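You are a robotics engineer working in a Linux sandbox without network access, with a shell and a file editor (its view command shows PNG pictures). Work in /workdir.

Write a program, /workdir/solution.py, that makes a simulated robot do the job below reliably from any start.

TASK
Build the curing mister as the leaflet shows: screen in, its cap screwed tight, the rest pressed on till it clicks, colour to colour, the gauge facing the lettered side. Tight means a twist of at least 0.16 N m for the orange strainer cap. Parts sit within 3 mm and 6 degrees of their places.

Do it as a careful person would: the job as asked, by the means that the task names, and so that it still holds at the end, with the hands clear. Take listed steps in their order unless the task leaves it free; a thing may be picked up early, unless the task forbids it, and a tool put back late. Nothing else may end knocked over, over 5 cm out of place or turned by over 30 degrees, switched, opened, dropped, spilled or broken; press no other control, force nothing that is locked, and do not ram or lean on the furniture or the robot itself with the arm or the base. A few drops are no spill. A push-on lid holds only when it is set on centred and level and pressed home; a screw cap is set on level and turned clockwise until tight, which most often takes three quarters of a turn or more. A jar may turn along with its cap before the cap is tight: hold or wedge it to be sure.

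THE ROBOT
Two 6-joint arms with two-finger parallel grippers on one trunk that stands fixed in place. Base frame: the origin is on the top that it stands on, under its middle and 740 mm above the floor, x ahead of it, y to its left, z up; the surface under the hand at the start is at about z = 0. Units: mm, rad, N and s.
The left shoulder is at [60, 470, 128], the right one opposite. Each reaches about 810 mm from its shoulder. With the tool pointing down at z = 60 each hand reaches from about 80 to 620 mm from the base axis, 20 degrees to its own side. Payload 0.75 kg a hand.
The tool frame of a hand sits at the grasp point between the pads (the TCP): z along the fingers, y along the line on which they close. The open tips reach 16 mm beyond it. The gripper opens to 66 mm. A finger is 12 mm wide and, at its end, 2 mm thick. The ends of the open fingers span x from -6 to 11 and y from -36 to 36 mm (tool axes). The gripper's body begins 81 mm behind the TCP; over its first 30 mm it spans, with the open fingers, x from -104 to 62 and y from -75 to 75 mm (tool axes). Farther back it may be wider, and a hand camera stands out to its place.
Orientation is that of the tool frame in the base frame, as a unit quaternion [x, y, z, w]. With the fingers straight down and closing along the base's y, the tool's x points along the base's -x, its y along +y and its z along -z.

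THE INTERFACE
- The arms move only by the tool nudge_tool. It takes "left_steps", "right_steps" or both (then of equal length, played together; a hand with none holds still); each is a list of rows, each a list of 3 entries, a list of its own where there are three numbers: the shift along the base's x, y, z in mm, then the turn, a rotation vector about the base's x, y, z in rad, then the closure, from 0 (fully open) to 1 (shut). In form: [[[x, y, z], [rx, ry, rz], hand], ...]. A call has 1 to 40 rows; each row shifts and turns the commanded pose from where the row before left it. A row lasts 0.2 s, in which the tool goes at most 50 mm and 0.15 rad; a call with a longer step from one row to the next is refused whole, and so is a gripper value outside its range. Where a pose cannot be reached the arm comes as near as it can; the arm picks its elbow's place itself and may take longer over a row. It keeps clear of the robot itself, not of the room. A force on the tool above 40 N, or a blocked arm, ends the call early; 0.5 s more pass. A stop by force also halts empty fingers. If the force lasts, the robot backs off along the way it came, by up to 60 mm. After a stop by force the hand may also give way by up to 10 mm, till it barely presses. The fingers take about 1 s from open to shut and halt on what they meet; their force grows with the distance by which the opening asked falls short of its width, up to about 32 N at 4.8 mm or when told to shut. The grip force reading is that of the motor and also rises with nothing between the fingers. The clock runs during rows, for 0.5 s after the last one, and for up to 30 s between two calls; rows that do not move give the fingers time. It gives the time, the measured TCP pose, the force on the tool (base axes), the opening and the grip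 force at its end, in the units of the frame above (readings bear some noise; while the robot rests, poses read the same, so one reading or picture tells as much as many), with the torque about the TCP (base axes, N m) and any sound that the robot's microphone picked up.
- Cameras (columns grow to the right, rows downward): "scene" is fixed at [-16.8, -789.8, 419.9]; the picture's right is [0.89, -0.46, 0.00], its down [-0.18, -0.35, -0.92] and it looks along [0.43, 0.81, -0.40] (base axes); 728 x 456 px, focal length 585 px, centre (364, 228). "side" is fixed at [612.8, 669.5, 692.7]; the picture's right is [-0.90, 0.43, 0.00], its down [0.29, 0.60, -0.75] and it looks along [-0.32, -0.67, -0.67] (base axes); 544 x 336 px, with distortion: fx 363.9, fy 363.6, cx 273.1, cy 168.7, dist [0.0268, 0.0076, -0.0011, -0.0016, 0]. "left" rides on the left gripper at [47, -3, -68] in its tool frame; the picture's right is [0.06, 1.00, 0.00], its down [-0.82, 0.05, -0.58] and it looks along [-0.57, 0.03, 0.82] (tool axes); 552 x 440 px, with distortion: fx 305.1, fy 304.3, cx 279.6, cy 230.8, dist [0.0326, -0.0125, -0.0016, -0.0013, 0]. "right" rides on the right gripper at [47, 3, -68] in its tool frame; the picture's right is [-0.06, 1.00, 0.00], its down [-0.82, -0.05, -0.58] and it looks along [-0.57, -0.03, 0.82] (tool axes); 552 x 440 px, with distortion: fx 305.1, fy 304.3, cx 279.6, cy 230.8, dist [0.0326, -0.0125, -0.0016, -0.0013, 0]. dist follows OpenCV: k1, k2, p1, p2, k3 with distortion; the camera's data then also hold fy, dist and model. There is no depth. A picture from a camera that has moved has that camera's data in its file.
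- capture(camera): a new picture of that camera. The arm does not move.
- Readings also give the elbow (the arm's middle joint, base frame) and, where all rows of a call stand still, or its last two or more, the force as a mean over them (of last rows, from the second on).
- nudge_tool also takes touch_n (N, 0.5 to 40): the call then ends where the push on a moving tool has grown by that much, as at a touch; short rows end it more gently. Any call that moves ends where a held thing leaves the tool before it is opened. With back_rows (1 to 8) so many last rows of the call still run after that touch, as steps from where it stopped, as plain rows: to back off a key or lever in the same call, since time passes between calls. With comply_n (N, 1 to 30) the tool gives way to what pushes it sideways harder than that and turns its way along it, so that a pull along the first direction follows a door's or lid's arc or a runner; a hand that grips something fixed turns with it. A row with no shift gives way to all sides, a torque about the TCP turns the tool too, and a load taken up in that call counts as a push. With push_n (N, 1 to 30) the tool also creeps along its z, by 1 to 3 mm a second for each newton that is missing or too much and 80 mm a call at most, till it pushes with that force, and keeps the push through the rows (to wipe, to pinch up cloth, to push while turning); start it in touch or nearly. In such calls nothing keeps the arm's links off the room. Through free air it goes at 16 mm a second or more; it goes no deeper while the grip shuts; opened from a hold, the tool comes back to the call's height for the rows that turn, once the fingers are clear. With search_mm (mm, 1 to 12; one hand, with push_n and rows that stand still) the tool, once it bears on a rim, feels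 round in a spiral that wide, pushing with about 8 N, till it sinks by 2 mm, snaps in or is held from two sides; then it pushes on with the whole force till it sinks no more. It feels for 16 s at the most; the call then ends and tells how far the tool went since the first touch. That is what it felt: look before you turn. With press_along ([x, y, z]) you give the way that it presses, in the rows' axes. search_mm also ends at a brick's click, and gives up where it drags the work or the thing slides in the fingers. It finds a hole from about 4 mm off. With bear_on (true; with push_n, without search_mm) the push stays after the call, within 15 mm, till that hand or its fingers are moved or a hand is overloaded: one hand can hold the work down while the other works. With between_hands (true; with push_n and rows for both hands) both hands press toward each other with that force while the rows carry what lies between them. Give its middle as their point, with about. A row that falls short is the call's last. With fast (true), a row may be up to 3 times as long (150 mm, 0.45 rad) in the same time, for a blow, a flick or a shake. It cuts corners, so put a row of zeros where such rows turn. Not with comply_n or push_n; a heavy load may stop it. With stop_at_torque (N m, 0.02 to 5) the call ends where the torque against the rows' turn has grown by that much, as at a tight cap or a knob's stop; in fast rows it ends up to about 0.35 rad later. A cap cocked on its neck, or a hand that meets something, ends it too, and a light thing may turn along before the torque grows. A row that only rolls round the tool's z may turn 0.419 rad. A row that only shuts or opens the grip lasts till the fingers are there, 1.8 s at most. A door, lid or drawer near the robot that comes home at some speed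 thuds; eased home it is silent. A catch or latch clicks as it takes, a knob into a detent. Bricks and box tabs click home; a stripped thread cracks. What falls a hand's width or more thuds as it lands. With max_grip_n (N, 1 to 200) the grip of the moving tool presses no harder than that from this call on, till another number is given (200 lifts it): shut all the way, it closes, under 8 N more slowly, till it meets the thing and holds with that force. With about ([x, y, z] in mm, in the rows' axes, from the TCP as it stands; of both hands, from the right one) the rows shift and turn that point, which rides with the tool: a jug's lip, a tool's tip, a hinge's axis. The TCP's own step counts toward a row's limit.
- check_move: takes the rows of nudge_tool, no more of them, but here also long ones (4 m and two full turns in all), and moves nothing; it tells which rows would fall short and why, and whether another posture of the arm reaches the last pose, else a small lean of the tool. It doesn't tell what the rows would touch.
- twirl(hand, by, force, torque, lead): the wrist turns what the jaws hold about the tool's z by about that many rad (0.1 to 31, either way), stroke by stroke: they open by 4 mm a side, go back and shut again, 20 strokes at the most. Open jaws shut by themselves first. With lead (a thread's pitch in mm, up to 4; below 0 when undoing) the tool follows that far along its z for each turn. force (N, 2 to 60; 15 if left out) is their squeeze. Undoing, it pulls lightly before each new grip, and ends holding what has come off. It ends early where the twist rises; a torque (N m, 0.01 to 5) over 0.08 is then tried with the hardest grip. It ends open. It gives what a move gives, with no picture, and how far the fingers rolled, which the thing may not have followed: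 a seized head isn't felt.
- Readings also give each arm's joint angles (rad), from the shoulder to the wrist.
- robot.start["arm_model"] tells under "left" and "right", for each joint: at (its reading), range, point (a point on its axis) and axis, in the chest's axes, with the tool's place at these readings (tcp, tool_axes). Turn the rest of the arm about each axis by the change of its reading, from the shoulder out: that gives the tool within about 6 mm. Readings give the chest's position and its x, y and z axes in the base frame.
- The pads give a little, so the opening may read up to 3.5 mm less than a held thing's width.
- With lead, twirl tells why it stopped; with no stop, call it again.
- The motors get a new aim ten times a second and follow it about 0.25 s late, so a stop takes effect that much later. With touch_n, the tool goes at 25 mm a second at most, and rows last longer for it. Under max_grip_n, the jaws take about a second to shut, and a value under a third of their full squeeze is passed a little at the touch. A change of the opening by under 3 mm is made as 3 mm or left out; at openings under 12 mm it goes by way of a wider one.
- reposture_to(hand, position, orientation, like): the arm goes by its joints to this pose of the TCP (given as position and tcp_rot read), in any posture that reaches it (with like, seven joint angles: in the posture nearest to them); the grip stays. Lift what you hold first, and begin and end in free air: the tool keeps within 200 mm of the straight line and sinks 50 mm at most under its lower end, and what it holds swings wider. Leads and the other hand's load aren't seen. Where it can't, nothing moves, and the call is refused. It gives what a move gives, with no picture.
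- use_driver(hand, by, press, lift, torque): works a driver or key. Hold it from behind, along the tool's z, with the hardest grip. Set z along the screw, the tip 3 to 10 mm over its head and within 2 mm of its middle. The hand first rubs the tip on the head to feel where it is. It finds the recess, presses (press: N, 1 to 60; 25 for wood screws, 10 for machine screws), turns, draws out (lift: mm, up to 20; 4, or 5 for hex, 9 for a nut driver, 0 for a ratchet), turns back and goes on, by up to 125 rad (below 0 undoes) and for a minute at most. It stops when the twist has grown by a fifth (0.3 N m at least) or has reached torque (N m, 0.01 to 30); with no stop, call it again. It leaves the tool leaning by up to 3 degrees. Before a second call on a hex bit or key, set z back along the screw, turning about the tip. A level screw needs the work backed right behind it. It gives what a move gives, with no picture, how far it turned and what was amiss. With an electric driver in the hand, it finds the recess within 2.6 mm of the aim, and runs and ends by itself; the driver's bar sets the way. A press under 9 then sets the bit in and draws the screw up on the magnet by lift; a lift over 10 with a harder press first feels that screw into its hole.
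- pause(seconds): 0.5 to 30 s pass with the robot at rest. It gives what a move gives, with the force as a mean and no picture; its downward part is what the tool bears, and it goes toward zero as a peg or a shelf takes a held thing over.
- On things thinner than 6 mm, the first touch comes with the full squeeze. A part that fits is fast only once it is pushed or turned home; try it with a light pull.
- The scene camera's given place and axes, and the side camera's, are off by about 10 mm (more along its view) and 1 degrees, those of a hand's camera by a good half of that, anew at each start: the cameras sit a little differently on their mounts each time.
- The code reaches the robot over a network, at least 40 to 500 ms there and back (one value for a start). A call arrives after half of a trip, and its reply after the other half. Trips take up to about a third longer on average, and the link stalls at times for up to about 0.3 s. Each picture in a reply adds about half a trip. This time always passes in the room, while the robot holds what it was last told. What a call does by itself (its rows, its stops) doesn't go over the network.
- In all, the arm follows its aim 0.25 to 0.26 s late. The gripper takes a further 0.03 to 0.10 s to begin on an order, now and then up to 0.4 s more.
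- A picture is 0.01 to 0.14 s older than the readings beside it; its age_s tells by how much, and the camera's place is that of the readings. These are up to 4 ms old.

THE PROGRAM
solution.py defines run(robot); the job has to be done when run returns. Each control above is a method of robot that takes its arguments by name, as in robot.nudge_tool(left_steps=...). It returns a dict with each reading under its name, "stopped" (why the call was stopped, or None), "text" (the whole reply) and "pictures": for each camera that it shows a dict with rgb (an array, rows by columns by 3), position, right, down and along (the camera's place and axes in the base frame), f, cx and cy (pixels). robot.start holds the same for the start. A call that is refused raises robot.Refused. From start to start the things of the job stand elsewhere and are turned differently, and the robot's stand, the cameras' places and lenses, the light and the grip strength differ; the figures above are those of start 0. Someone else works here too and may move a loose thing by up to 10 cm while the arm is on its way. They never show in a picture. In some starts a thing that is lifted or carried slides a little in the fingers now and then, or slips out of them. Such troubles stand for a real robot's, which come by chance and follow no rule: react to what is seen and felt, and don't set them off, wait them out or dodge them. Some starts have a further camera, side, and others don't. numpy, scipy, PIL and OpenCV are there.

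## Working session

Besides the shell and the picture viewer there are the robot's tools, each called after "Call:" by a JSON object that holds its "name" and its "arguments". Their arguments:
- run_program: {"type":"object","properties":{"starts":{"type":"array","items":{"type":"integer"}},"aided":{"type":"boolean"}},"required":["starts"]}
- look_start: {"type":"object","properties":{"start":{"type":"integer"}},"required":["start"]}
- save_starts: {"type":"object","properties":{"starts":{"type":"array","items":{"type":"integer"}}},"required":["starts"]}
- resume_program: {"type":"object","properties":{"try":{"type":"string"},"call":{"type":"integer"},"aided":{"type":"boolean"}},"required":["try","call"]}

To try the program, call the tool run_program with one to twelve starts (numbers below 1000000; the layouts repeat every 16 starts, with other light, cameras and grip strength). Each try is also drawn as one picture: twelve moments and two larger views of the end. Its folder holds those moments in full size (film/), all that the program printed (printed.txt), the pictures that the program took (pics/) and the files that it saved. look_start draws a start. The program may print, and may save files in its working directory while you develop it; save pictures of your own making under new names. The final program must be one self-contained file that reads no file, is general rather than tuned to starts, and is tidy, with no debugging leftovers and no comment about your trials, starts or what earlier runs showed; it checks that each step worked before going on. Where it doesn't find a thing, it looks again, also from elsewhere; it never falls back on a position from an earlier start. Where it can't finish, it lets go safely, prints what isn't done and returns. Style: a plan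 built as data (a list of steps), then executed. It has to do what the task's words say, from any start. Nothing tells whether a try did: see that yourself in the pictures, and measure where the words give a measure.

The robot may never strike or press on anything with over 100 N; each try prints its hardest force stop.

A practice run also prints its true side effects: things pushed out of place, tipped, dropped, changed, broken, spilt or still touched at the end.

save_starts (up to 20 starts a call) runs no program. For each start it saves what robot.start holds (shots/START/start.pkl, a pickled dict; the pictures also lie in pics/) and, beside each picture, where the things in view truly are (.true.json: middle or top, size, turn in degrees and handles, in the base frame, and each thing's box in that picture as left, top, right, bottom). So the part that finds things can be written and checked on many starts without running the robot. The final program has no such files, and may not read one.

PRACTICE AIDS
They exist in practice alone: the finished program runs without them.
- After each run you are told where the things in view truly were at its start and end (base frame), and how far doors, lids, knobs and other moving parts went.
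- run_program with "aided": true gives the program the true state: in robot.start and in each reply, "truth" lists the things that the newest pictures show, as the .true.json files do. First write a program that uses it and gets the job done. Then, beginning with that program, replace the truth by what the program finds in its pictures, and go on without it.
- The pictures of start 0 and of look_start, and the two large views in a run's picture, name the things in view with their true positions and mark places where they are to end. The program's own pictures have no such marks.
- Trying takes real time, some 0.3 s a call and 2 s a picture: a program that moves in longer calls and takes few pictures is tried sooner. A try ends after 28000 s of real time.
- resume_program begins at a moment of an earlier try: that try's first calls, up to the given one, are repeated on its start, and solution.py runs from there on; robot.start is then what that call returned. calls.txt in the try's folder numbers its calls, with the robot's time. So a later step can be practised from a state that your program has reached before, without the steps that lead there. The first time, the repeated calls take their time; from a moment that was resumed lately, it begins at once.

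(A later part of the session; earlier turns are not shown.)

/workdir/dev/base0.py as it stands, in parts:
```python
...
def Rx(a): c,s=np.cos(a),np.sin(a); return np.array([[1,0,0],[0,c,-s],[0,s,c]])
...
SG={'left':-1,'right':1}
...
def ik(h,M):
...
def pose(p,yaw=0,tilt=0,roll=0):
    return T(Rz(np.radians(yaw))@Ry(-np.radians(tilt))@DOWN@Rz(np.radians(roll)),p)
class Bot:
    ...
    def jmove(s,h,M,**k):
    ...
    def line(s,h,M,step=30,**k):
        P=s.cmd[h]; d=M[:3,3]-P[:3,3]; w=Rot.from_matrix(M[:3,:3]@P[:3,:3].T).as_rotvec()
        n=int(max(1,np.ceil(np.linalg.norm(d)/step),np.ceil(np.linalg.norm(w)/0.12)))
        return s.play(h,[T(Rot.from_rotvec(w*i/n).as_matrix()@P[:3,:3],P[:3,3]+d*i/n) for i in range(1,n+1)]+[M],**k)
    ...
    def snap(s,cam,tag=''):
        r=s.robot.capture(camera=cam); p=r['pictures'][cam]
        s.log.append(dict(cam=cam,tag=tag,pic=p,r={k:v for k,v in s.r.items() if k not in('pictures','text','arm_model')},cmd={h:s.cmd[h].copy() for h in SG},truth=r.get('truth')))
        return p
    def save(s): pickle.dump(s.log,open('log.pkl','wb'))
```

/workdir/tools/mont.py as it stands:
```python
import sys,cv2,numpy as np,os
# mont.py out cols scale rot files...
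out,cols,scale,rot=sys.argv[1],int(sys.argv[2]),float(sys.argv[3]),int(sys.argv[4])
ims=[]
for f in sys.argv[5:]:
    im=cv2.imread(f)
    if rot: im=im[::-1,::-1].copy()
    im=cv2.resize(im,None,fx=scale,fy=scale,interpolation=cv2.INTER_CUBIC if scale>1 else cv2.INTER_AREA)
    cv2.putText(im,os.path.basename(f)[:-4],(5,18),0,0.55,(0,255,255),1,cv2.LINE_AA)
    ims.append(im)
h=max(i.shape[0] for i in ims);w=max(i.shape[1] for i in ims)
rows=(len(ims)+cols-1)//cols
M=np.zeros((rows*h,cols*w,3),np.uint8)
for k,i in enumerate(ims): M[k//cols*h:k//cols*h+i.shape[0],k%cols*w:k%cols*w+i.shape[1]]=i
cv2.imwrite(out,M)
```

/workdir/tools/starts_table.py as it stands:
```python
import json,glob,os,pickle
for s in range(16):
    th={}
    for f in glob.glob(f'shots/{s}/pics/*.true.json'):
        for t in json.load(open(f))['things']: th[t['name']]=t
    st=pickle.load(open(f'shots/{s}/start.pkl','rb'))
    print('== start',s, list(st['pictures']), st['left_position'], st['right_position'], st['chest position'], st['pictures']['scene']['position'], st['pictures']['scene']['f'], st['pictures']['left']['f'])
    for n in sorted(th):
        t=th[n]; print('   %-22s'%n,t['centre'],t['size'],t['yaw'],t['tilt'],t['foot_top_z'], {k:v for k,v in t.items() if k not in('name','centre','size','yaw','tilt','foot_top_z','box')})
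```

```bash
cd /workdir; ls -la --time-style=full-iso runs/005_start9 runs/005_start4 | head -30; cat > tools/logview.py <<'E'
import sys,pickle,cv2,numpy as np
# logview.py log out cols scale idx...
L=pickle.load(open(sys.argv[1],'rb')); out,cols,scale=sys.argv[2],int(sys.argv[3]),float(sys.argv[4])
if len(sys.argv)==5:
    for i,e in enumerate(L): print(i,e['cam'],e['tag'],end=' | ')
    sys.exit()
ims=[]
for a in sys.argv[5:]:
    i=int(a); im=L[i]['pic']['rgb'][::-1,::-1,::-1].copy()
    im=cv2.resize(im,None,fx=scale,fy=scale,interpolation=cv2.INTER_CUBIC if scale>1 else cv2.INTER_AREA)
    cv2.putText(im,'%d %s'%(i,L[i]['tag']),(5,18),0,0.55,(0,255,255),1,cv2.LINE_AA); ims.append(im)
h=max(i.shape[0] for i in ims);w=max(i.shape[1] for i in ims)
rows=(len(ims)+cols-1)//cols
M=np.zeros((rows*h,cols*w,3),np.uint8)
for k,i in enumerate(ims): M[k//cols*h:k//cols*h+i.shape[0],k%cols*w:k%cols*w+i.shape[1]]=i
cv2.imwrite(out,M)
E
python3 tools/logview.py runs/005_start9/log.pkl x 1 1; python3 tools/logview.py runs/005_start9/log.pkl view/m.png 3 1 0 2 4 10 11 12 13 14 15
```

```text
runs/005_start4:
total 29616
drwxr-xr-x 4 agent agent     4096 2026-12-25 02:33:00.760036923 +0000 .
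drwxr-xr-x 7 agent agent     4096 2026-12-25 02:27:42.900025305 +0000 ..
-rw-r--r-- 1 agent agent     2974 1970-01-01 00:00:00.000000000 +0000 calls.txt
drwxr-xr-x 2 agent agent     4096 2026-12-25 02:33:00.744036922 +0000 film
-rw-r--r-- 1 agent agent  1615261 1970-01-01 00:00:00.000000000 +0000 film.png
-rw-r--r-- 1 agent agent 28674541 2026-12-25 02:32:34.800035974 +0000 log.pkl
drwxr-xr-x 2 agent agent     4096 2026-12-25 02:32:32.118333056 +0000 pics
-rw-r--r-- 1 agent agent      278 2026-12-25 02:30:19.906456347 +0000 printed.txt
-rw-r--r-- 1 agent agent     4517 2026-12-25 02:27:42.906765695 +0000 solution.py

runs/005_start9:
total 28912
drwxr-xr-x 4 agent agent     4096 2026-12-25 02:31:54.800034512 +0000 .
drwxr-xr-x 7 agent agent     4096 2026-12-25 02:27:42.900025305 +0000 ..
-rw-r--r-- 1 agent agent     2871 1970-01-01 00:00:00.000000000 +0000 calls.txt
drwxr-xr-x 2 agent agent     4096 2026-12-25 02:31:54.780034511 +0000 film
-rw-r--r-- 1 agent agent  1632643 1970-01-01 00:00:00.000000000 +0000 film.png
-rw-r--r-- 1 agent agent 27937970 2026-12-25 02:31:39.560033955 +0000 log.pkl
drwxr-xr-x 2 agent agent     4096 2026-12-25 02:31:37.363722370 +0000 pics
-rw-r--r-- 1 agent agent      336 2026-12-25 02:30:08.506939296 +0000 printed.txt
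-rw-r--r-- 1 agent agent     4517 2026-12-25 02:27:40.258151312 +0000 solution.py
0 left fingers | 1 left fingers | 2 left fingers | 3 left fingers | 4 left fingers | 5 right fingers | 6 right fingers | 7 right fingers | 8 right fingers | 9 right fingers | 10 left strainer screen | 11 left strainer screen | 12 left strainer screen | 13 right red riser | 14 right red riser | 15 right red riser | 16 right red tap knob | 17 right red tap knob | 18 right red tap knob | 19 right yellow riser | 20 right yellow riser | 21 right yellow riser | 22 right yellow nozzle | 23 right yellow nozzle | 24 right yellow nozzle | 25 right green riser | 26 right green riser | 27 left pressure gauge | 28 left pressure gauge | 29 left blue hose tail | 30 left blue hose tail | 31 left blue hose tail | 32 left black drain cap | 33 left black drain cap | 34 left black drain cap | 35 left orange strainer cap | 36 left orange strainer cap | 37 left orange strainer cap | 
```

View /workdir/view/m.png

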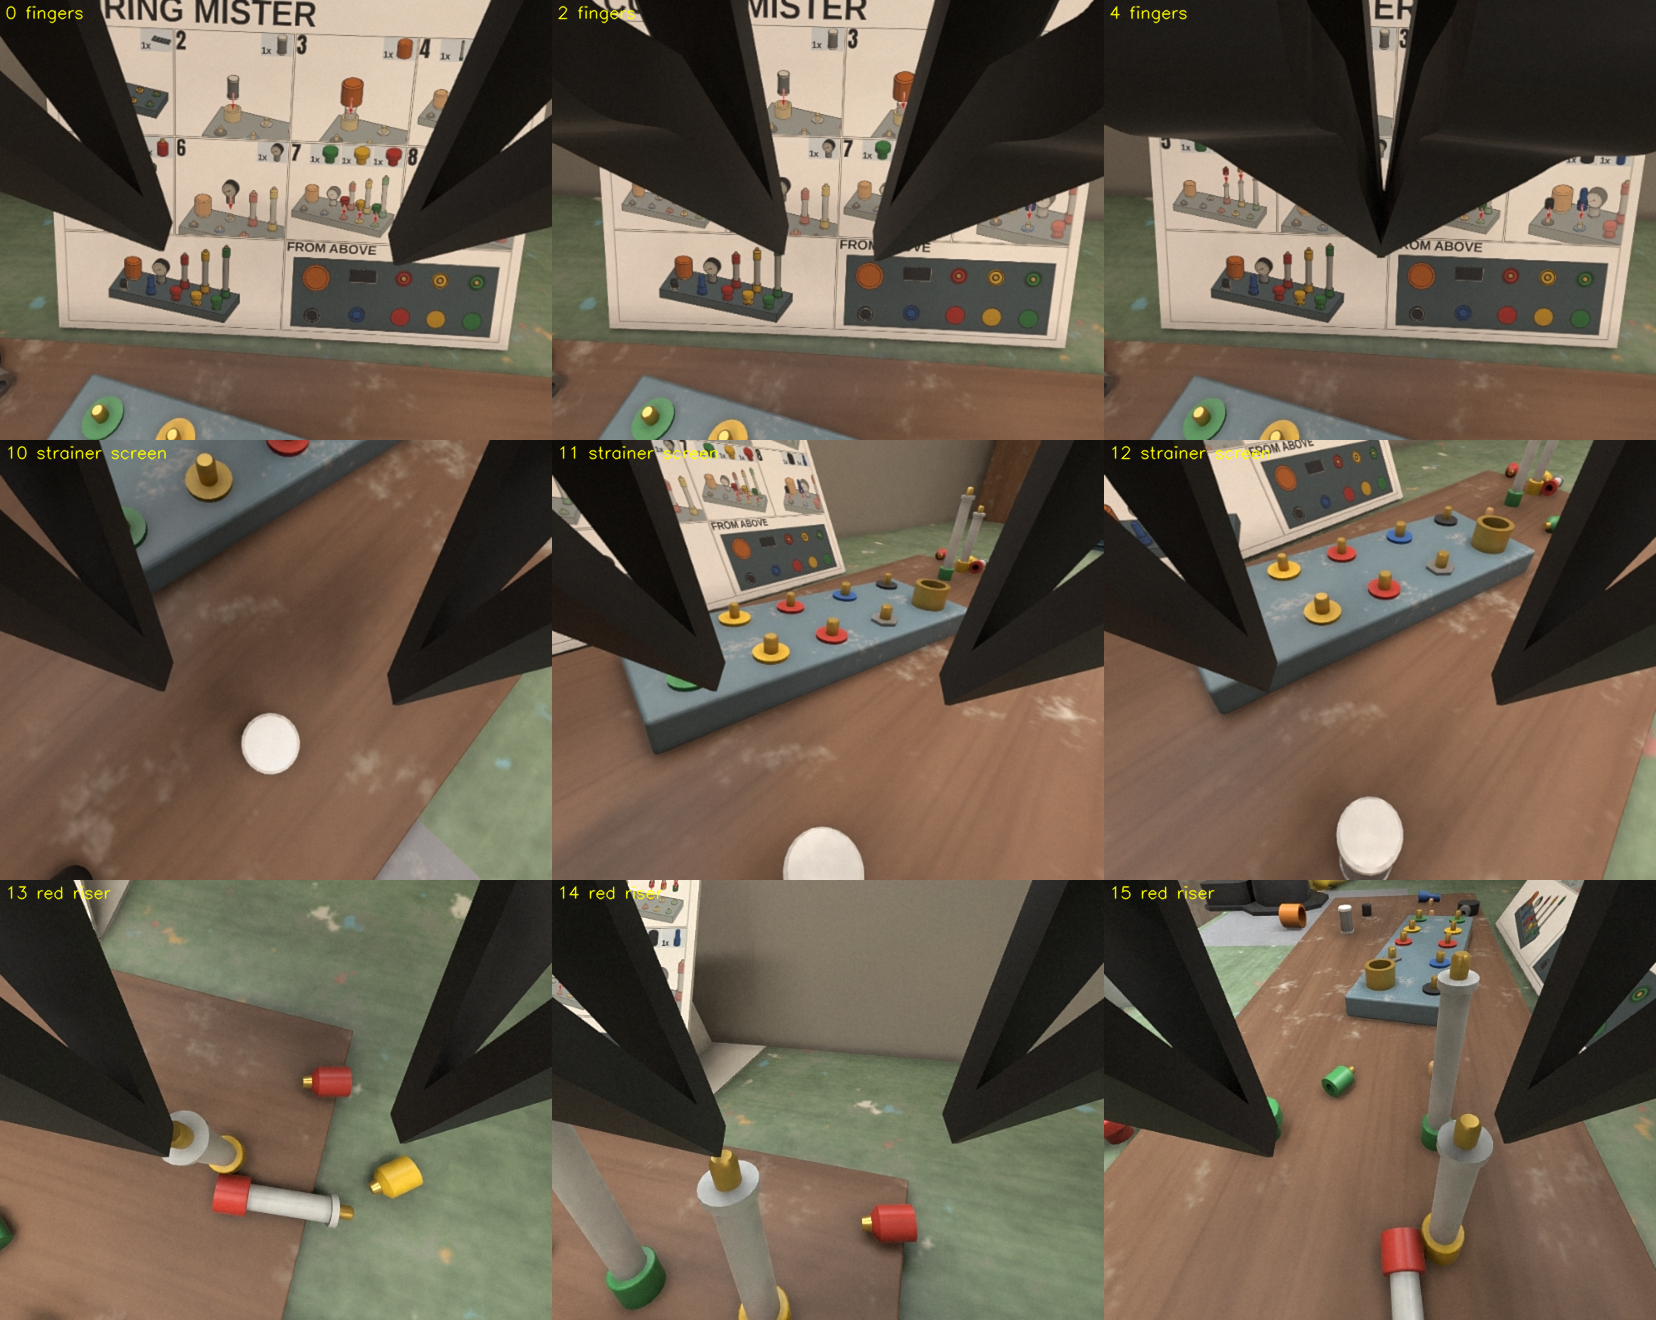

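```bash
cd /workdir; python3 tools/logview.py runs/005_start9/log.pkl view/m.png 3 1 17 23 24 27 28 29 30 36 37; python3 tools/logview.py runs/005_start4/log.pkl x 1 1
```

```text
0 left fingers | 1 left fingers | 2 left fingers | 3 left fingers | 4 left fingers | 5 right fingers | 6 right fingers | 7 right fingers | 8 right fingers | 9 right fingers | 10 left strainer screen | 11 left strainer screen | 12 left strainer screen | 13 right red riser | 14 right red riser | 15 right red riser | 16 right red tap knob | 17 right red tap knob | 18 right red tap knob | 19 right yellow riser | 20 right yellow riser | 21 right yellow riser | 22 right yellow nozzle | 23 right yellow nozzle | 24 right yellow nozzle | 25 right green riser | 26 right green riser | 27 left pressure gauge | 28 left pressure gauge | 29 left pressure gauge | 30 left blue hose tail | 31 left blue hose tail | 32 left blue hose tail | 33 left black drain cap | 34 left black drain cap | 35 left black drain cap | 36 left orange strainer cap | 37 left orange strainer cap | 38 left orange strainer cap | 
```

View /workdir/view/m.png

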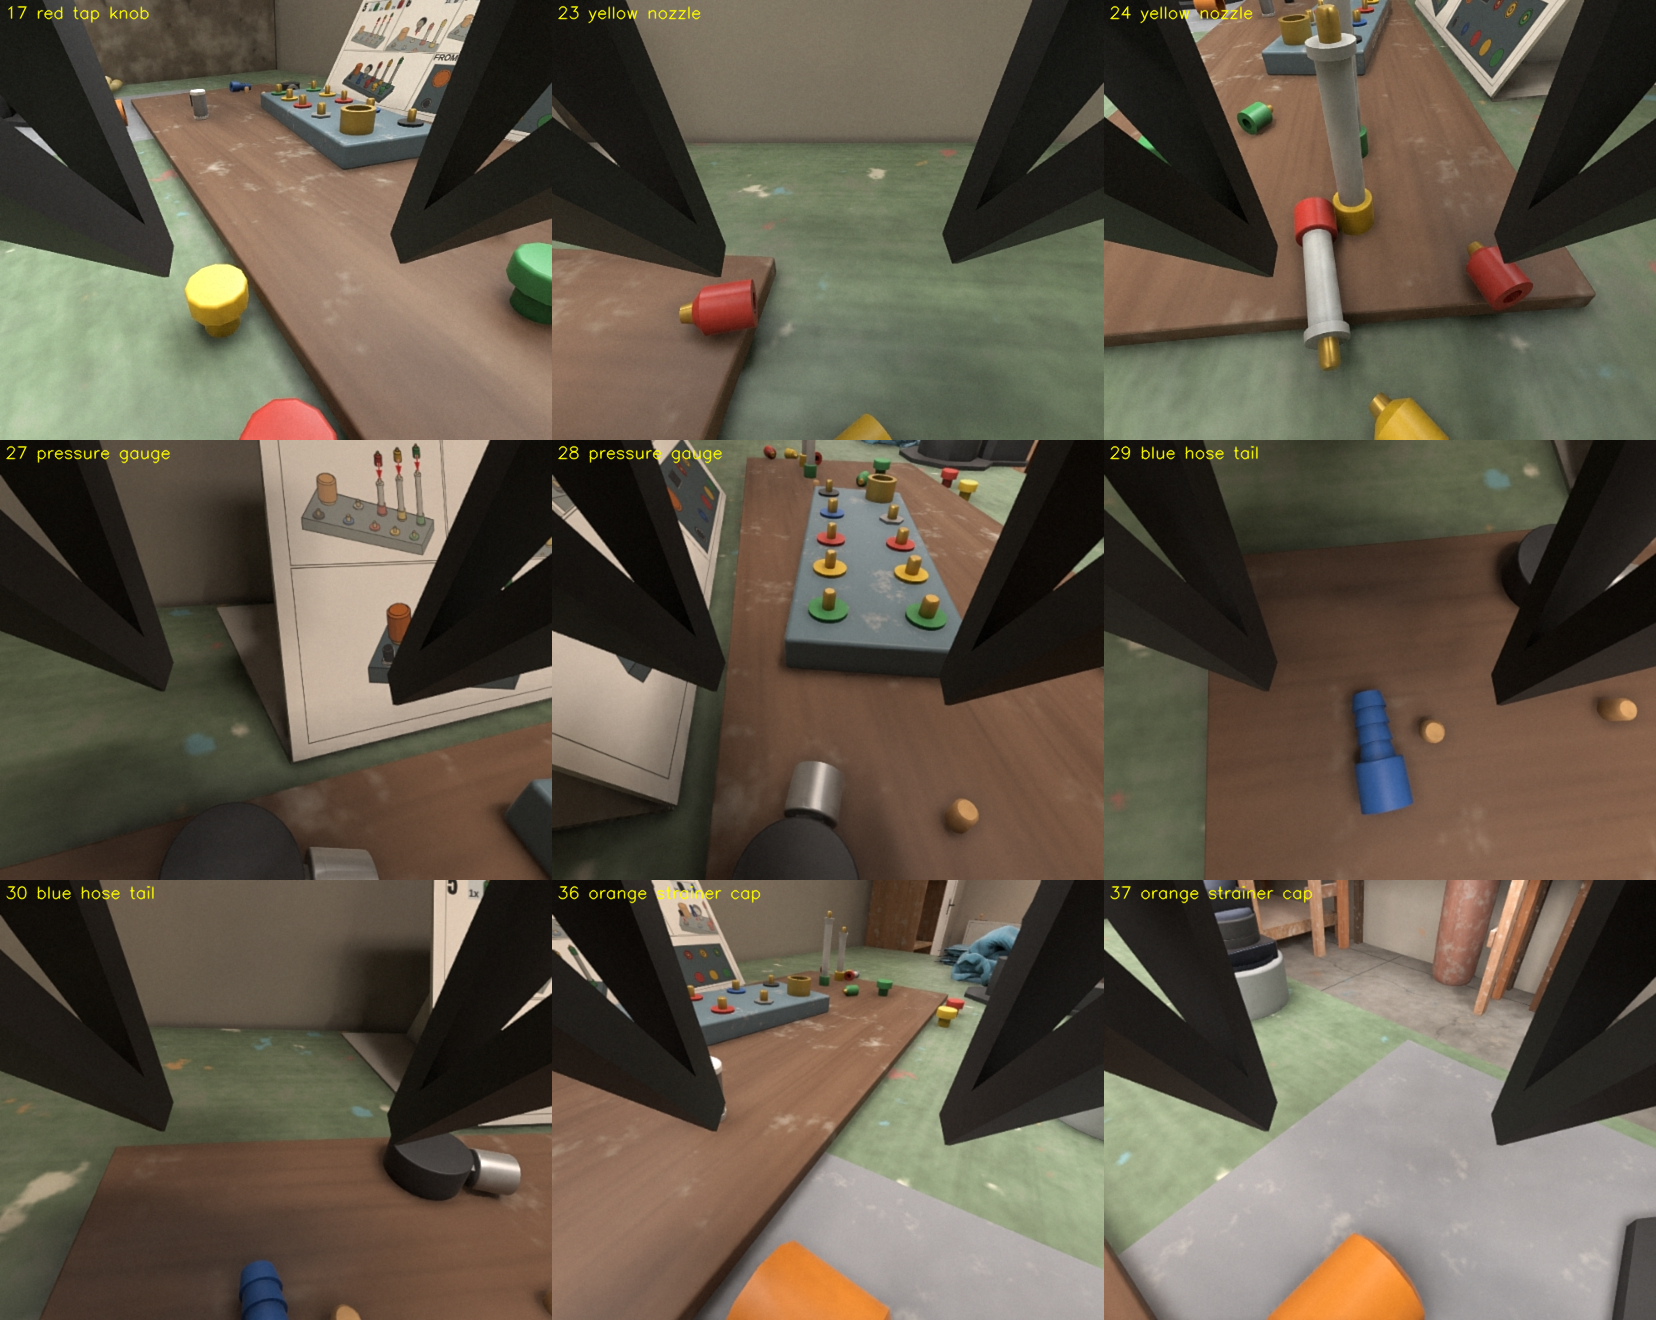

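```bash
cd /workdir; rm runs/005*/log.pkl.bak 2>/dev/null; cat > dev/exp2.py <<'E'
CAMAX=np.array([-0.57,0,0.82])
def aim(c,dist,yaw,tilt,roll=0):
    M=pose(c,yaw=yaw,tilt=tilt,roll=roll); M[:3,3]-=M[:3,:3]@CAMAX*dist; return M
def run(robot):
    b=Bot(robot)
    tr={t['name']:t for t in robot.start['truth']}
    by=tr['mister block']['centre'][1]
    b.jmove('right',pose([250,-330,300])); b.jmove('left',pose([250,330,300]))
    want={78:['yellow tap knob','blue hose tail','pressure gauge','red riser','yellow nozzle'],3:['black drain cap','strainer screen','red tap knob','pressure gauge','red nozzle'],55:['orange strainer cap','black drain cap','strainer screen','green tap knob']}.get(int(by))
    if want:
      for n in want:
        t=tr[n]; c=np.array(t['centre']); h='left' if c[1]>0 else 'right'
        hd=np.degrees(np.arctan2(c[1]+470*SG[h],c[0]-60))
        for yaw,tilt,d in ((hd,-33,65),(hd,10,65),(hd+80*SG[h],0,65),(hd-80*SG[h],0,65),(hd+130*SG[h],0,65),(hd-130*SG[h],0,65)):
            M=aim(c,d+(25 if 'orange' in n else 0),yaw,tilt)
            H=M.copy(); H[2,3]=200
            if ik(h,M) is None or b.jmove(h,H) is None: continue
            if 'nozzle' in n or 'riser' in n:
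                if tilt>-30: continue
            b.line(h,M); b.snap(h,n); b.line(h,H)
    else:
      rng=np.random.default_rng(1); c=np.array(tr['mister block']['centre'])
      for h in ('left','right'):
        k=0
        hd=np.degrees(np.arctan2(c[1]+470*SG[h],c[0]-60))
        while k<22:
            p=c+[rng.uniform(-50,30),rng.uniform(-50,50),0]
            M=aim(p,rng.uniform(70,200),hd+rng.uniform(-110,110),rng.uniform(-35,25))
            M[:3,:3]=M[:3,:3]@Rx(rng.uniform(-.3,.3))
            if ik(h,M) is None or M[2,3]<100 or M[0,3]>440 or abs(ik(h,M)[5])>2.5: continue
            H=b.cmd[h].copy(); H[2,3]=max(H[2,3],160)
            if ik(h,H) is not None: b.line(h,H)
            H=M.copy(); H[2,3]=max(H[2,3],160)
            if ik(h,H) is None: continue
            b.jmove(h,H); b.line(h,M); b.snap(h,'block'); k+=1
            if k%4==0:
                for s in (1,-1):
                    q=ik(h,M); b.jmove(h,q+s*0.05); b.jmove(h,q); b.snap(h,'block%+d'%s)
        b.jmove(h,pose([250,-330*SG[h],300]))
    b.save()
E
cat dev/base0.py dev/exp2.py > solution.py
```

```text
(no output)
```

Call:
{"name": "run_program", "arguments": {"starts": [3,11,9,13,6], "aided": true}}

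```text
start 3: the program ran to its end; ended at 210 s after 82 calls; force stops 0; side effects: none; picture: runs/006_start3/film.png
truly, at the start (base frame, mm): mister block middle [323.0, 78.0, 36.0], turned -172.0 degrees; strainer screen middle [314.0, 375.0, 33.0], turned 136.0 degrees; red riser middle [338.0, -380.0, 16.0], turned -59.0 degrees; red nozzle middle [485.0, -301.0, 21.0], turned 94.0 degrees; red tap knob middle [213.0, -281.0, 26.0], turned -30.0 degrees; yellow riser middle [413.0, -315.0, 64.0], turned -90.0 degrees; yellow nozzle middle [500.0, -185.0, 22.0], turned 116.0 degrees; yellow tap knob middle [99.0, -68.0, 14.0], turned -130.0 degrees; green riser middle [413.0, -245.0, 76.0], turned -90.0 degrees; green nozzle middle [457.0, -233.0, 22.0], turned 118.0 degrees; green tap knob middle [309.0, -310.0, 26.0], turned -32.0 degrees; pressure gauge middle [401.0, 400.0, 22.0], turned -120.0 degrees; blue hose tail middle [406.0, 349.0, 22.0], turned -130.0 degrees; black drain cap middle [171.0, 288.0, 10.0], turned 96.0 degrees; orange strainer cap middle [194.0, 341.0, 33.0], turned -133.0 degrees; mister ware board middle [353.0, 50.0, 12.0], turned -90.0 degrees
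truly, at the end (base frame, mm): mister block middle [323.0, 78.0, 36.0], turned -172.0 degrees; strainer screen middle [314.0, 375.0, 33.0], turned 136.0 degrees; red riser middle [338.0, -380.0, 16.0], turned -59.0 degrees; red nozzle middle [485.0, -301.0, 21.0], turned 94.0 degrees; red tap knob middle [213.0, -281.0, 26.0], turned -30.0 degrees; yellow riser middle [413.0, -315.0, 64.0], turned -90.0 degrees; yellow nozzle middle [500.0, -185.0, 22.0], turned 116.0 degrees; yellow tap knob middle [99.0, -68.0, 14.0], turned -130.0 degrees; green riser middle [413.0, -245.0, 76.0], turned -90.0 degrees; green nozzle middle [457.0, -233.0, 22.0], turned 118.0 degrees; green tap knob middle [309.0, -310.0, 26.0], turned -32.0 degrees; pressure gauge middle [401.0, 400.0, 22.0], turned -120.0 degrees; blue hose tail middle [406.0, 349.0, 22.0], turned -130.0 degrees; black drain cap middle [171.0, 288.0, 10.0], turned 96.0 degrees; orange strainer cap middle [194.0, 341.0, 33.0], turned -133.0 degrees; mister leaflet middle [634.0, 46.0, 133.0], turned -91.0 degrees
unreachable right [ 98.80267797 -70.0339348  200.        ]
unreachable right [ 535.41825399 -195.87427167  200.        ]
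unreachable right [ 504.55875178 -148.23153141  200.        ]

start 11: the program ran to its end; ended at 260 s after 103 calls; force stops 0; side effects: none; picture: runs/006_start11/film.png
truly, at the start (base frame, mm): mister block middle [324.0, 3.0, 36.0], turned 178.0 degrees; strainer screen middle [158.0, 197.0, 11.0], turned 90.0 degrees; red riser middle [499.0, -365.0, 20.0], turned -59.0 degrees; red nozzle middle [396.0, -402.0, 9.0], turned -120.0 degrees; red tap knob middle [323.0, -455.0, 14.0], turned -156.0 degrees; yellow riser middle [413.0, -315.0, 64.0], turned -90.0 degrees; yellow nozzle middle [476.0, -319.0, 21.0], turned -109.0 degrees; yellow tap knob middle [219.0, -192.0, 26.0], turned 176.0 degrees; green riser middle [413.0, -245.0, 76.0], turned -90.0 degrees; green nozzle middle [432.0, -181.0, 22.0], turned 173.0 degrees; green tap knob middle [163.0, -264.0, 14.0], turned -152.0 degrees; pressure gauge middle [509.0, 381.0, 22.0], turned -121.0 degrees; blue hose tail middle [465.0, 317.0, 22.0], turned 175.0 degrees; black drain cap middle [169.0, 345.0, 9.0], turned 78.0 degrees; orange strainer cap middle [285.0, 328.0, 33.0], turned -64.0 degrees; mister ware board middle [353.0, 50.0, 12.0], turned -90.0 degrees
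truly, at the end (base frame, mm): mister block middle [324.0, 3.0, 36.0], turned 178.0 degrees; strainer screen middle [158.0, 197.0, 11.0], turned 90.0 degrees; red riser middle [499.0, -365.0, 20.0], turned -59.0 degrees; red nozzle middle [396.0, -402.0, 9.0], turned -120.0 degrees; red tap knob middle [323.0, -455.0, 14.0], turned -156.0 degrees; yellow riser middle [413.0, -315.0, 64.0], turned -90.0 degrees; yellow nozzle middle [476.0, -319.0, 21.0], turned -109.0 degrees; yellow tap knob middle [219.0, -192.0, 26.0], turned 176.0 degrees; green riser middle [413.0, -245.0, 76.0], turned -90.0 degrees; green nozzle middle [432.0, -181.0, 22.0], turned 173.0 degrees; green tap knob middle [163.0, -264.0, 14.0], turned -152.0 degrees; pressure gauge middle [509.0, 381.0, 22.0], turned -121.0 degrees; blue hose tail middle [465.0, 317.0, 22.0], turned 175.0 degrees; black drain cap middle [169.0, 345.0, 9.0], turned 78.0 degrees; orange strainer cap middle [285.0, 328.0, 33.0], turned -64.0 degrees; mister leaflet middle [638.0, 30.0, 133.0], turned -88.0 degrees
unreachable left [506.99551522 381.39732549 200.        ]

start 9: the program ran to its end; ended at 214 s after 98 calls; force stops 0; side effects: none; picture: runs/006_start9/film.png
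truly, at the start (base frame, mm): mister block middle [401.0, 55.0, 36.0], turned 79.0 degrees; strainer screen middle [268.0, 204.0, 33.0], turned -103.0 degrees; red riser middle [397.0, -355.0, 20.0], turned -36.0 degrees; red nozzle middle [472.0, -360.0, 22.0], turned 18.0 degrees; red tap knob middle [163.0, -250.0, 14.0], turned -101.0 degrees; yellow riser middle [413.0, -315.0, 64.0], turned -90.0 degrees; yellow nozzle middle [428.0, -413.0, 9.0], turned 41.0 degrees; yellow tap knob middle [166.0, -178.0, 14.0], turned 103.0 degrees; green riser middle [413.0, -245.0, 76.0], turned -90.0 degrees; green nozzle middle [338.0, -197.0, 22.0], turned 147.0 degrees; green tap knob middle [291.0, -250.0, 26.0], turned -36.0 degrees; pressure gauge middle [483.0, 292.0, 22.0], turned 161.0 degrees; blue hose tail middle [414.0, 397.0, 22.0], turned 3.0 degrees; black drain cap middle [289.0, 312.0, 22.0], turned 8.0 degrees; orange strainer cap middle [142.0, 283.0, 21.0], turned -96.0 degrees; mister ware board middle [353.0, 50.0, 12.0], turned -90.0 degrees
truly, at the end (base frame, mm): mister block middle [401.0, 55.0, 36.0], turned 79.0 degrees; strainer screen middle [268.0, 204.0, 33.0], turned -103.0 degrees; red riser middle [397.0, -355.0, 20.0], turned -36.0 degrees; red nozzle middle [472.0, -360.0, 22.0], turned 18.0 degrees; red tap knob middle [163.0, -250.0, 14.0], turned -101.0 degrees; yellow riser middle [413.0, -315.0, 64.0], turned -90.0 degrees; yellow nozzle middle [428.0, -413.0, 9.0], turned 41.0 degrees; yellow tap knob middle [166.0, -178.0, 14.0], turned 103.0 degrees; green riser middle [413.0, -245.0, 76.0], turned -90.0 degrees; green nozzle middle [338.0, -197.0, 22.0], turned 147.0 degrees; green tap knob middle [291.0, -250.0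, 26.0], turned -36.0 degrees; pressure gauge middle [483.0, 292.0, 22.0], turned 161.0 degrees; blue hose tail middle [414.0, 397.0, 22.0], turned 3.0 degrees; black drain cap middle [289.0, 312.0, 22.0], turned 8.0 degrees; orange strainer cap middle [142.0, 283.0, 21.0], turned -96.0 degrees; mister ware board middle [353.0, 50.0, 12.0], turned -90.0 degrees

start 13: the program crashed; ended at 131 s after 86 calls; force stops 0; side effects: none; picture: runs/006_start13/film.png
truly, at the start (base frame, mm): mister block middle [360.0, 7.0, 36.0], turned -22.0 degrees; strainer screen middle [356.0, 431.0, 33.0], turned 161.0 degrees; red riser middle [531.0, -247.0, 16.0], turned 83.0 degrees; red nozzle middle [326.0, -336.0, 21.0], turned -48.0 degrees; red tap knob middle [164.0, -260.0, 14.0], turned 25.0 degrees; yellow riser middle [413.0, -315.0, 64.0], turned -90.0 degrees; yellow nozzle middle [497.0, -355.0, 21.0], turned -103.0 degrees; yellow tap knob middle [229.0, -167.0, 26.0], turned 44.0 degrees; green riser middle [413.0, -245.0, 76.0], turned -90.0 degrees; green nozzle middle [335.0, -297.0, 21.0], turned -121.0 degrees; green tap knob middle [257.0, -318.0, 26.0], turned 69.0 degrees; pressure gauge middle [434.0, 342.0, 22.0], turned -179.0 degrees; blue hose tail middle [496.0, 339.0, 22.0], turned -133.0 degrees; black drain cap middle [284.0, 359.0, 22.0], turned 127.0 degrees; orange strainer cap middle [208.0, 315.0, 33.0], turned -119.0 degrees; mister ware board middle [353.0, 50.0, 12.0], turned -90.0 degrees
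truly, at the end (base frame, mm): mister block middle [360.0, 7.0, 36.0], turned -22.0 degrees; strainer screen middle [356.0, 431.0, 33.0], turned 161.0 degrees; red riser middle [531.0, -247.0, 16.0], turned 83.0 degrees; red nozzle middle [326.0, -336.0, 21.0], turned -48.0 degrees; red tap knob middle [164.0, -260.0, 14.0], turned 25.0 degrees; yellow riser middle [413.0, -315.0, 64.0], turned -90.0 degrees; yellow nozzle middle [497.0, -355.0, 21.0], turned -103.0 degrees; yellow tap knob middle [229.0, -167.0, 26.0], turned 44.0 degrees; green riser middle [413.0, -245.0, 76.0], turned -90.0 degrees; green nozzle middle [335.0, -297.0, 21.0], turned -121.0 degrees; green tap knob middle [257.0, -318.0, 26.0], turned 69.0 degrees; pressure gauge middle [434.0, 342.0, 22.0], turned -179.0 degrees; blue hose tail middle [496.0, 339.0, 22.0], turned -133.0 degrees; black drain cap middle [284.0, 359.0, 22.0], turned 127.0 degrees; orange strainer cap middle [208.0, 315.0, 33.0], turned -119.0 degrees; mister ware board middle [353.0, 50.0, 12.0], turned -90.0 degrees
Traceback (most recent call last):
  File "solution.py", line 98, in run
    q=ik(h,M); b.jmove(h,q+s*0.05); b.jmove(h,q); b.snap(h,'block%+d'%s)
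                                    ~~~~~~~^^^^^
  File "solution.py", line 47, in jmove
    Ps=[fk(h,q0+(q1-q0)*i/n) for i in range(n+1)]
                 ~~^~~
TypeError: unsupported operand type(s) for -: 'float' and 'NoneType'

start 6: the program ran to its end; ended at 368 s after 243 calls; force stops 0; side effects: none; picture: runs/006_start6/film.png
truly, at the start (base frame, mm): mister block middle [323.0, 22.0, 36.0], turned -163.0 degrees; strainer screen middle [200.0, 199.0, 33.0], turned -23.0 degrees; red riser middle [531.0, -179.0, 16.0], turned 120.0 degrees; red nozzle middle [375.0, -215.0, 21.0], turned 156.0 degrees; red tap knob middle [169.0, -265.0, 14.0], turned 86.0 degrees; yellow riser middle [413.0, -315.0, 64.0], turned -90.0 degrees; yellow nozzle middle [427.0, -354.0, 21.0], turned -169.0 degrees; yellow tap knob middle [206.0, -150.0, 26.0], turned -4.0 degrees; green riser middle [413.0, -245.0, 76.0], turned -90.0 degrees; green nozzle middle [313.0, -118.0, 21.0], turned 155.0 degrees; green tap knob middle [302.0, -252.0, 26.0], turned -26.0 degrees; pressure gauge middle [447.0, 274.0, 22.0], turned -176.0 degrees; blue hose tail middle [436.0, 347.0, 22.0], turned 31.0 degrees; black drain cap middle [162.0, 284.0, 10.0], turned 119.0 degrees; orange strainer cap middle [309.0, 427.0, 33.0], turned -111.0 degrees; mister ware board middle [353.0, 50.0, 12.0], turned -90.0 degrees
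truly, at the end (base frame, mm): mister block middle [323.0, 22.0, 36.0], turned -163.0 degrees; strainer screen middle [200.0, 199.0, 33.0], turned -23.0 degrees; red riser middle [531.0, -179.0, 16.0], turned 120.0 degrees; red nozzle middle [375.0, -215.0, 21.0], turned 156.0 degrees; red tap knob middle [169.0, -265.0, 14.0], turned 86.0 degrees; yellow riser middle [413.0, -315.0, 64.0], turned -90.0 degrees; yellow nozzle middle [427.0, -354.0, 21.0], turned -169.0 degrees; yellow tap knob middle [206.0, -150.0, 26.0], turned -4.0 degrees; green riser middle [413.0, -245.0, 76.0], turned -90.0 degrees; green nozzle middle [313.0, -118.0, 21.0], turned 155.0 degrees; green tap knob middle [302.0, -252.0, 26.0], turned -26.0 degrees; pressure gauge middle [447.0, 274.0, 22.0], turned -176.0 degrees; blue hose tail middle [436.0, 347.0, 22.0], turned 31.0 degrees; black drain cap middle [162.0, 284.0, 10.0], turned 119.0 degrees; orange strainer cap middle [309.0, 427.0, 33.0], turned -111.0 degrees; mister ware board middle [353.0, 50.0, 12.0], turned -90.0 degrees
```

```bash
cd /workdir; for s in 3 11 9; do python3 tools/logview.py runs/006_start$s/log.pkl x 1 1; echo; done; df -h /workdir
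```

```text
0 right yellow tap knob | 1 right yellow tap knob | 2 right yellow tap knob | 3 right yellow tap knob | 4 right yellow tap knob | 5 left blue hose tail | 6 left blue hose tail | 7 left blue hose tail | 8 left blue hose tail | 9 left blue hose tail | 10 left blue hose tail | 11 left pressure gauge | 12 left pressure gauge | 13 left pressure gauge | 14 left pressure gauge | 15 left pressure gauge | 16 left pressure gauge | 17 right red riser | 
0 left black drain cap | 1 left black drain cap | 2 left black drain cap | 3 left black drain cap | 4 left black drain cap | 5 left black drain cap | 6 left strainer screen | 7 left strainer screen | 8 left strainer screen | 9 left strainer screen | 10 left strainer screen | 11 left strainer screen | 12 right red tap knob | 13 right red tap knob | 14 right red tap knob | 15 right red tap knob | 16 right red tap knob | 17 right red tap knob | 18 left pressure gauge | 19 left pressure gauge | 20 left pressure gauge | 21 left pressure gauge | 22 left pressure gauge | 23 right red nozzle | 
0 left orange strainer cap | 1 left orange strainer cap | 2 left orange strainer cap | 3 left orange strainer cap | 4 left orange strainer cap | 5 left orange strainer cap | 6 left black drain cap | 7 left black drain cap | 8 left black drain cap | 9 left black drain cap | 10 left black drain cap | 11 left black drain cap | 12 left strainer screen | 13 left strainer screen | 14 left strainer screen | 15 left strainer screen | 16 left strainer screen | 17 left strainer screen | 18 right green tap knob | 19 right green tap knob | 20 right green tap knob | 21 right green tap knob | 22 right green tap knob | 23 right green tap knob | 
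Filesystem      Size  Used Avail Use% Mounted on
/dev/vda        252G  1.7G   80G   3% /
```

```bash
cd /workdir; cat > tools/crops.py <<'E'
import sys,pickle,cv2,numpy as np
# crops.py out cols half scale run:idx ...
out,cols,half,scale=sys.argv[1],int(sys.argv[2]),int(sys.argv[3]),float(sys.argv[4])
C={};ims=[]
for a in sys.argv[5:]:
    r,i=a.split(':')
    if r not in C: C[r]=pickle.load(open(f'runs/{r}/log.pkl','rb'))
    im=C[r][int(i)]['pic']['rgb'][231-half:231+half,280-half:280+half][::-1,::-1,::-1].copy()
    im=cv2.resize(im,None,fx=scale,fy=scale,interpolation=cv2.INTER_CUBIC)
    cv2.putText(im,a[4:],(5,18),0,0.5,(0,255,255),1,cv2.LINE_AA); ims.append(im)
while len(ims)%cols: ims.append(ims[0]*0)
cv2.imwrite(out,np.vstack([np.hstack(ims[i:i+cols]) for i in range(0,len(ims),cols)]))
E
A=006_start3;B=006_start11;C=006_start9; python3 tools/crops.py view/m.png 5 85 2 $A:0 $A:1 $A:3 $A:5 $A:7 $A:11 $A:13 $A:14 $A:17 $B:23 $B:0 $B:1 $B:2 $B:6 $B:8 $B:9 $B:13 $C:0 $C:1 $C:2 $C:3 $C:7 $C:13 $C:19 $B:20
```

```text
(no output)
```

View /workdir/view/m.png

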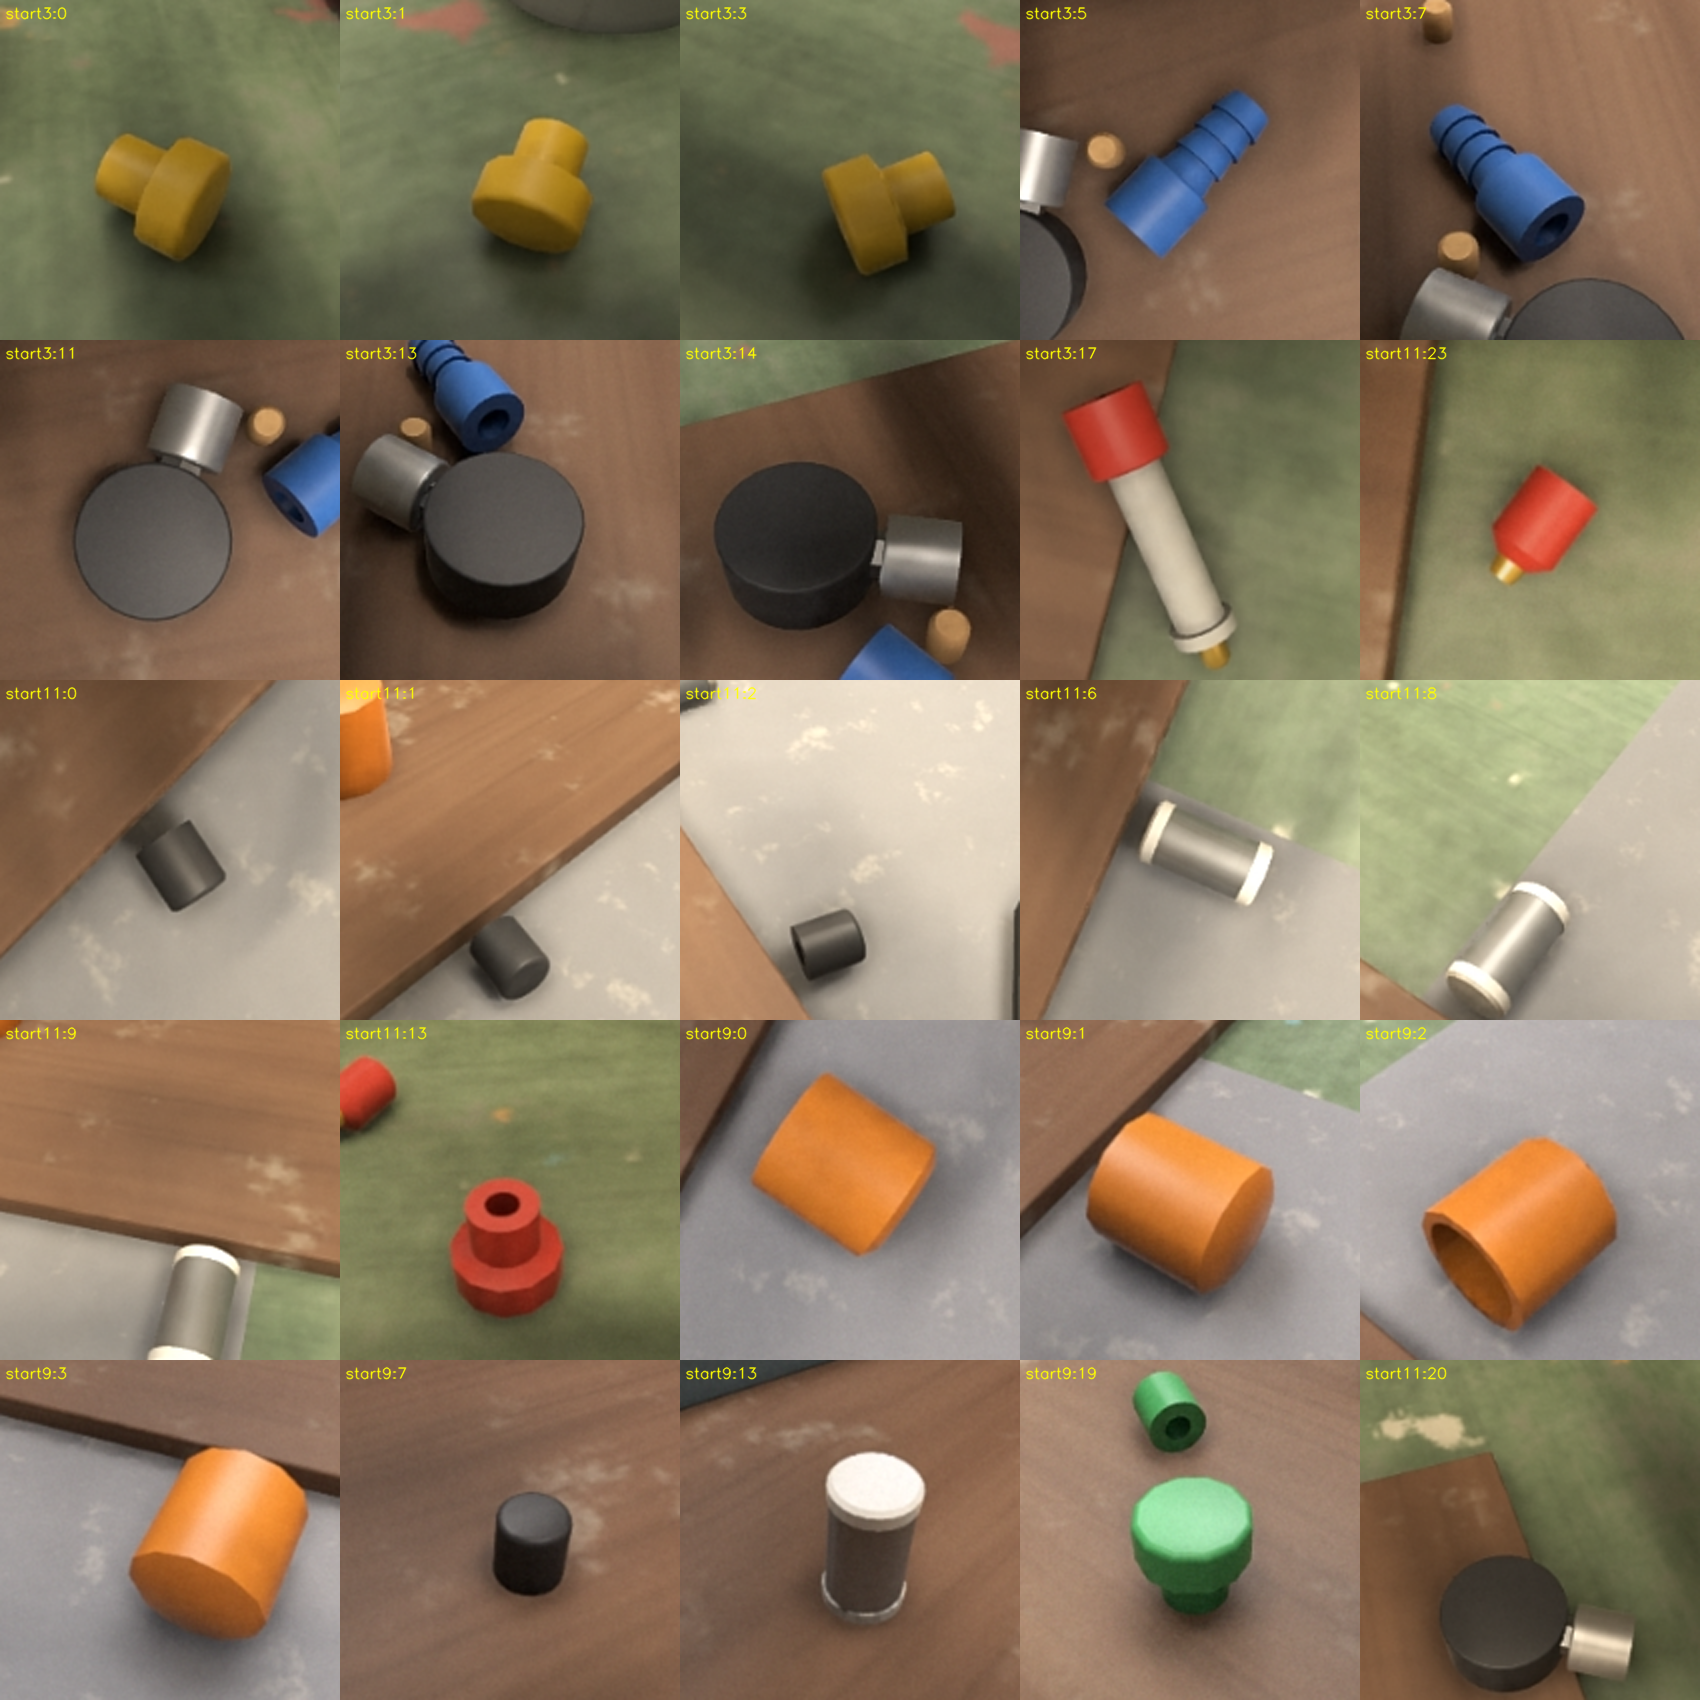

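```bash
cd /workdir
python3 - <<'E'
import cv2,numpy as np
H=cv2.getPerspectiveTransform(np.float32([(446,405),(771,430),(757,542),(440,511)]),np.float32([(-150,55),(150,55),(150,-55),(-150,-55)]))
P=np.float32([(479,438),(552,437),(616,442),(674,448),(734,453),(472,496),(543,497),(611,503),(669,510),(728,516)])
print(cv2.perspectiveTransform(P[None],H).round(1))
import pickle
ims=[]
for s in range(8,16):
    st=pickle.load(open(f'shots/{s}/start.pkl','rb'))
    im=st['pictures']['scene']['rgb'][130:430,100:640,::-1].copy()
    cv2.putText(im,str(s),(10,30),0,1,(0,255,255),2); ims.append(im)
ims.append(cv2.resize(cv2.imread('shots/7/pics/000_scene.png')[170:270,220:400],(540,300),interpolation=cv2.INTER_CUBIC))
cv2.imwrite('view/m.png',np.vstack([np.hstack(ims[i:i+3]) for i in (0,3,6)]))
E
```

```text
[[[-115.9   24.2]
  [ -46.3   31.3]
  [  13.6   31.5]
  [  66.7   30.3]
  [ 120.3   30.2]
  [-119.2  -36.1]
  [ -50.3  -30.2]
  [  14.2  -29.9]
  [  68.   -31.5]
  [ 121.6  -32. ]]]
```

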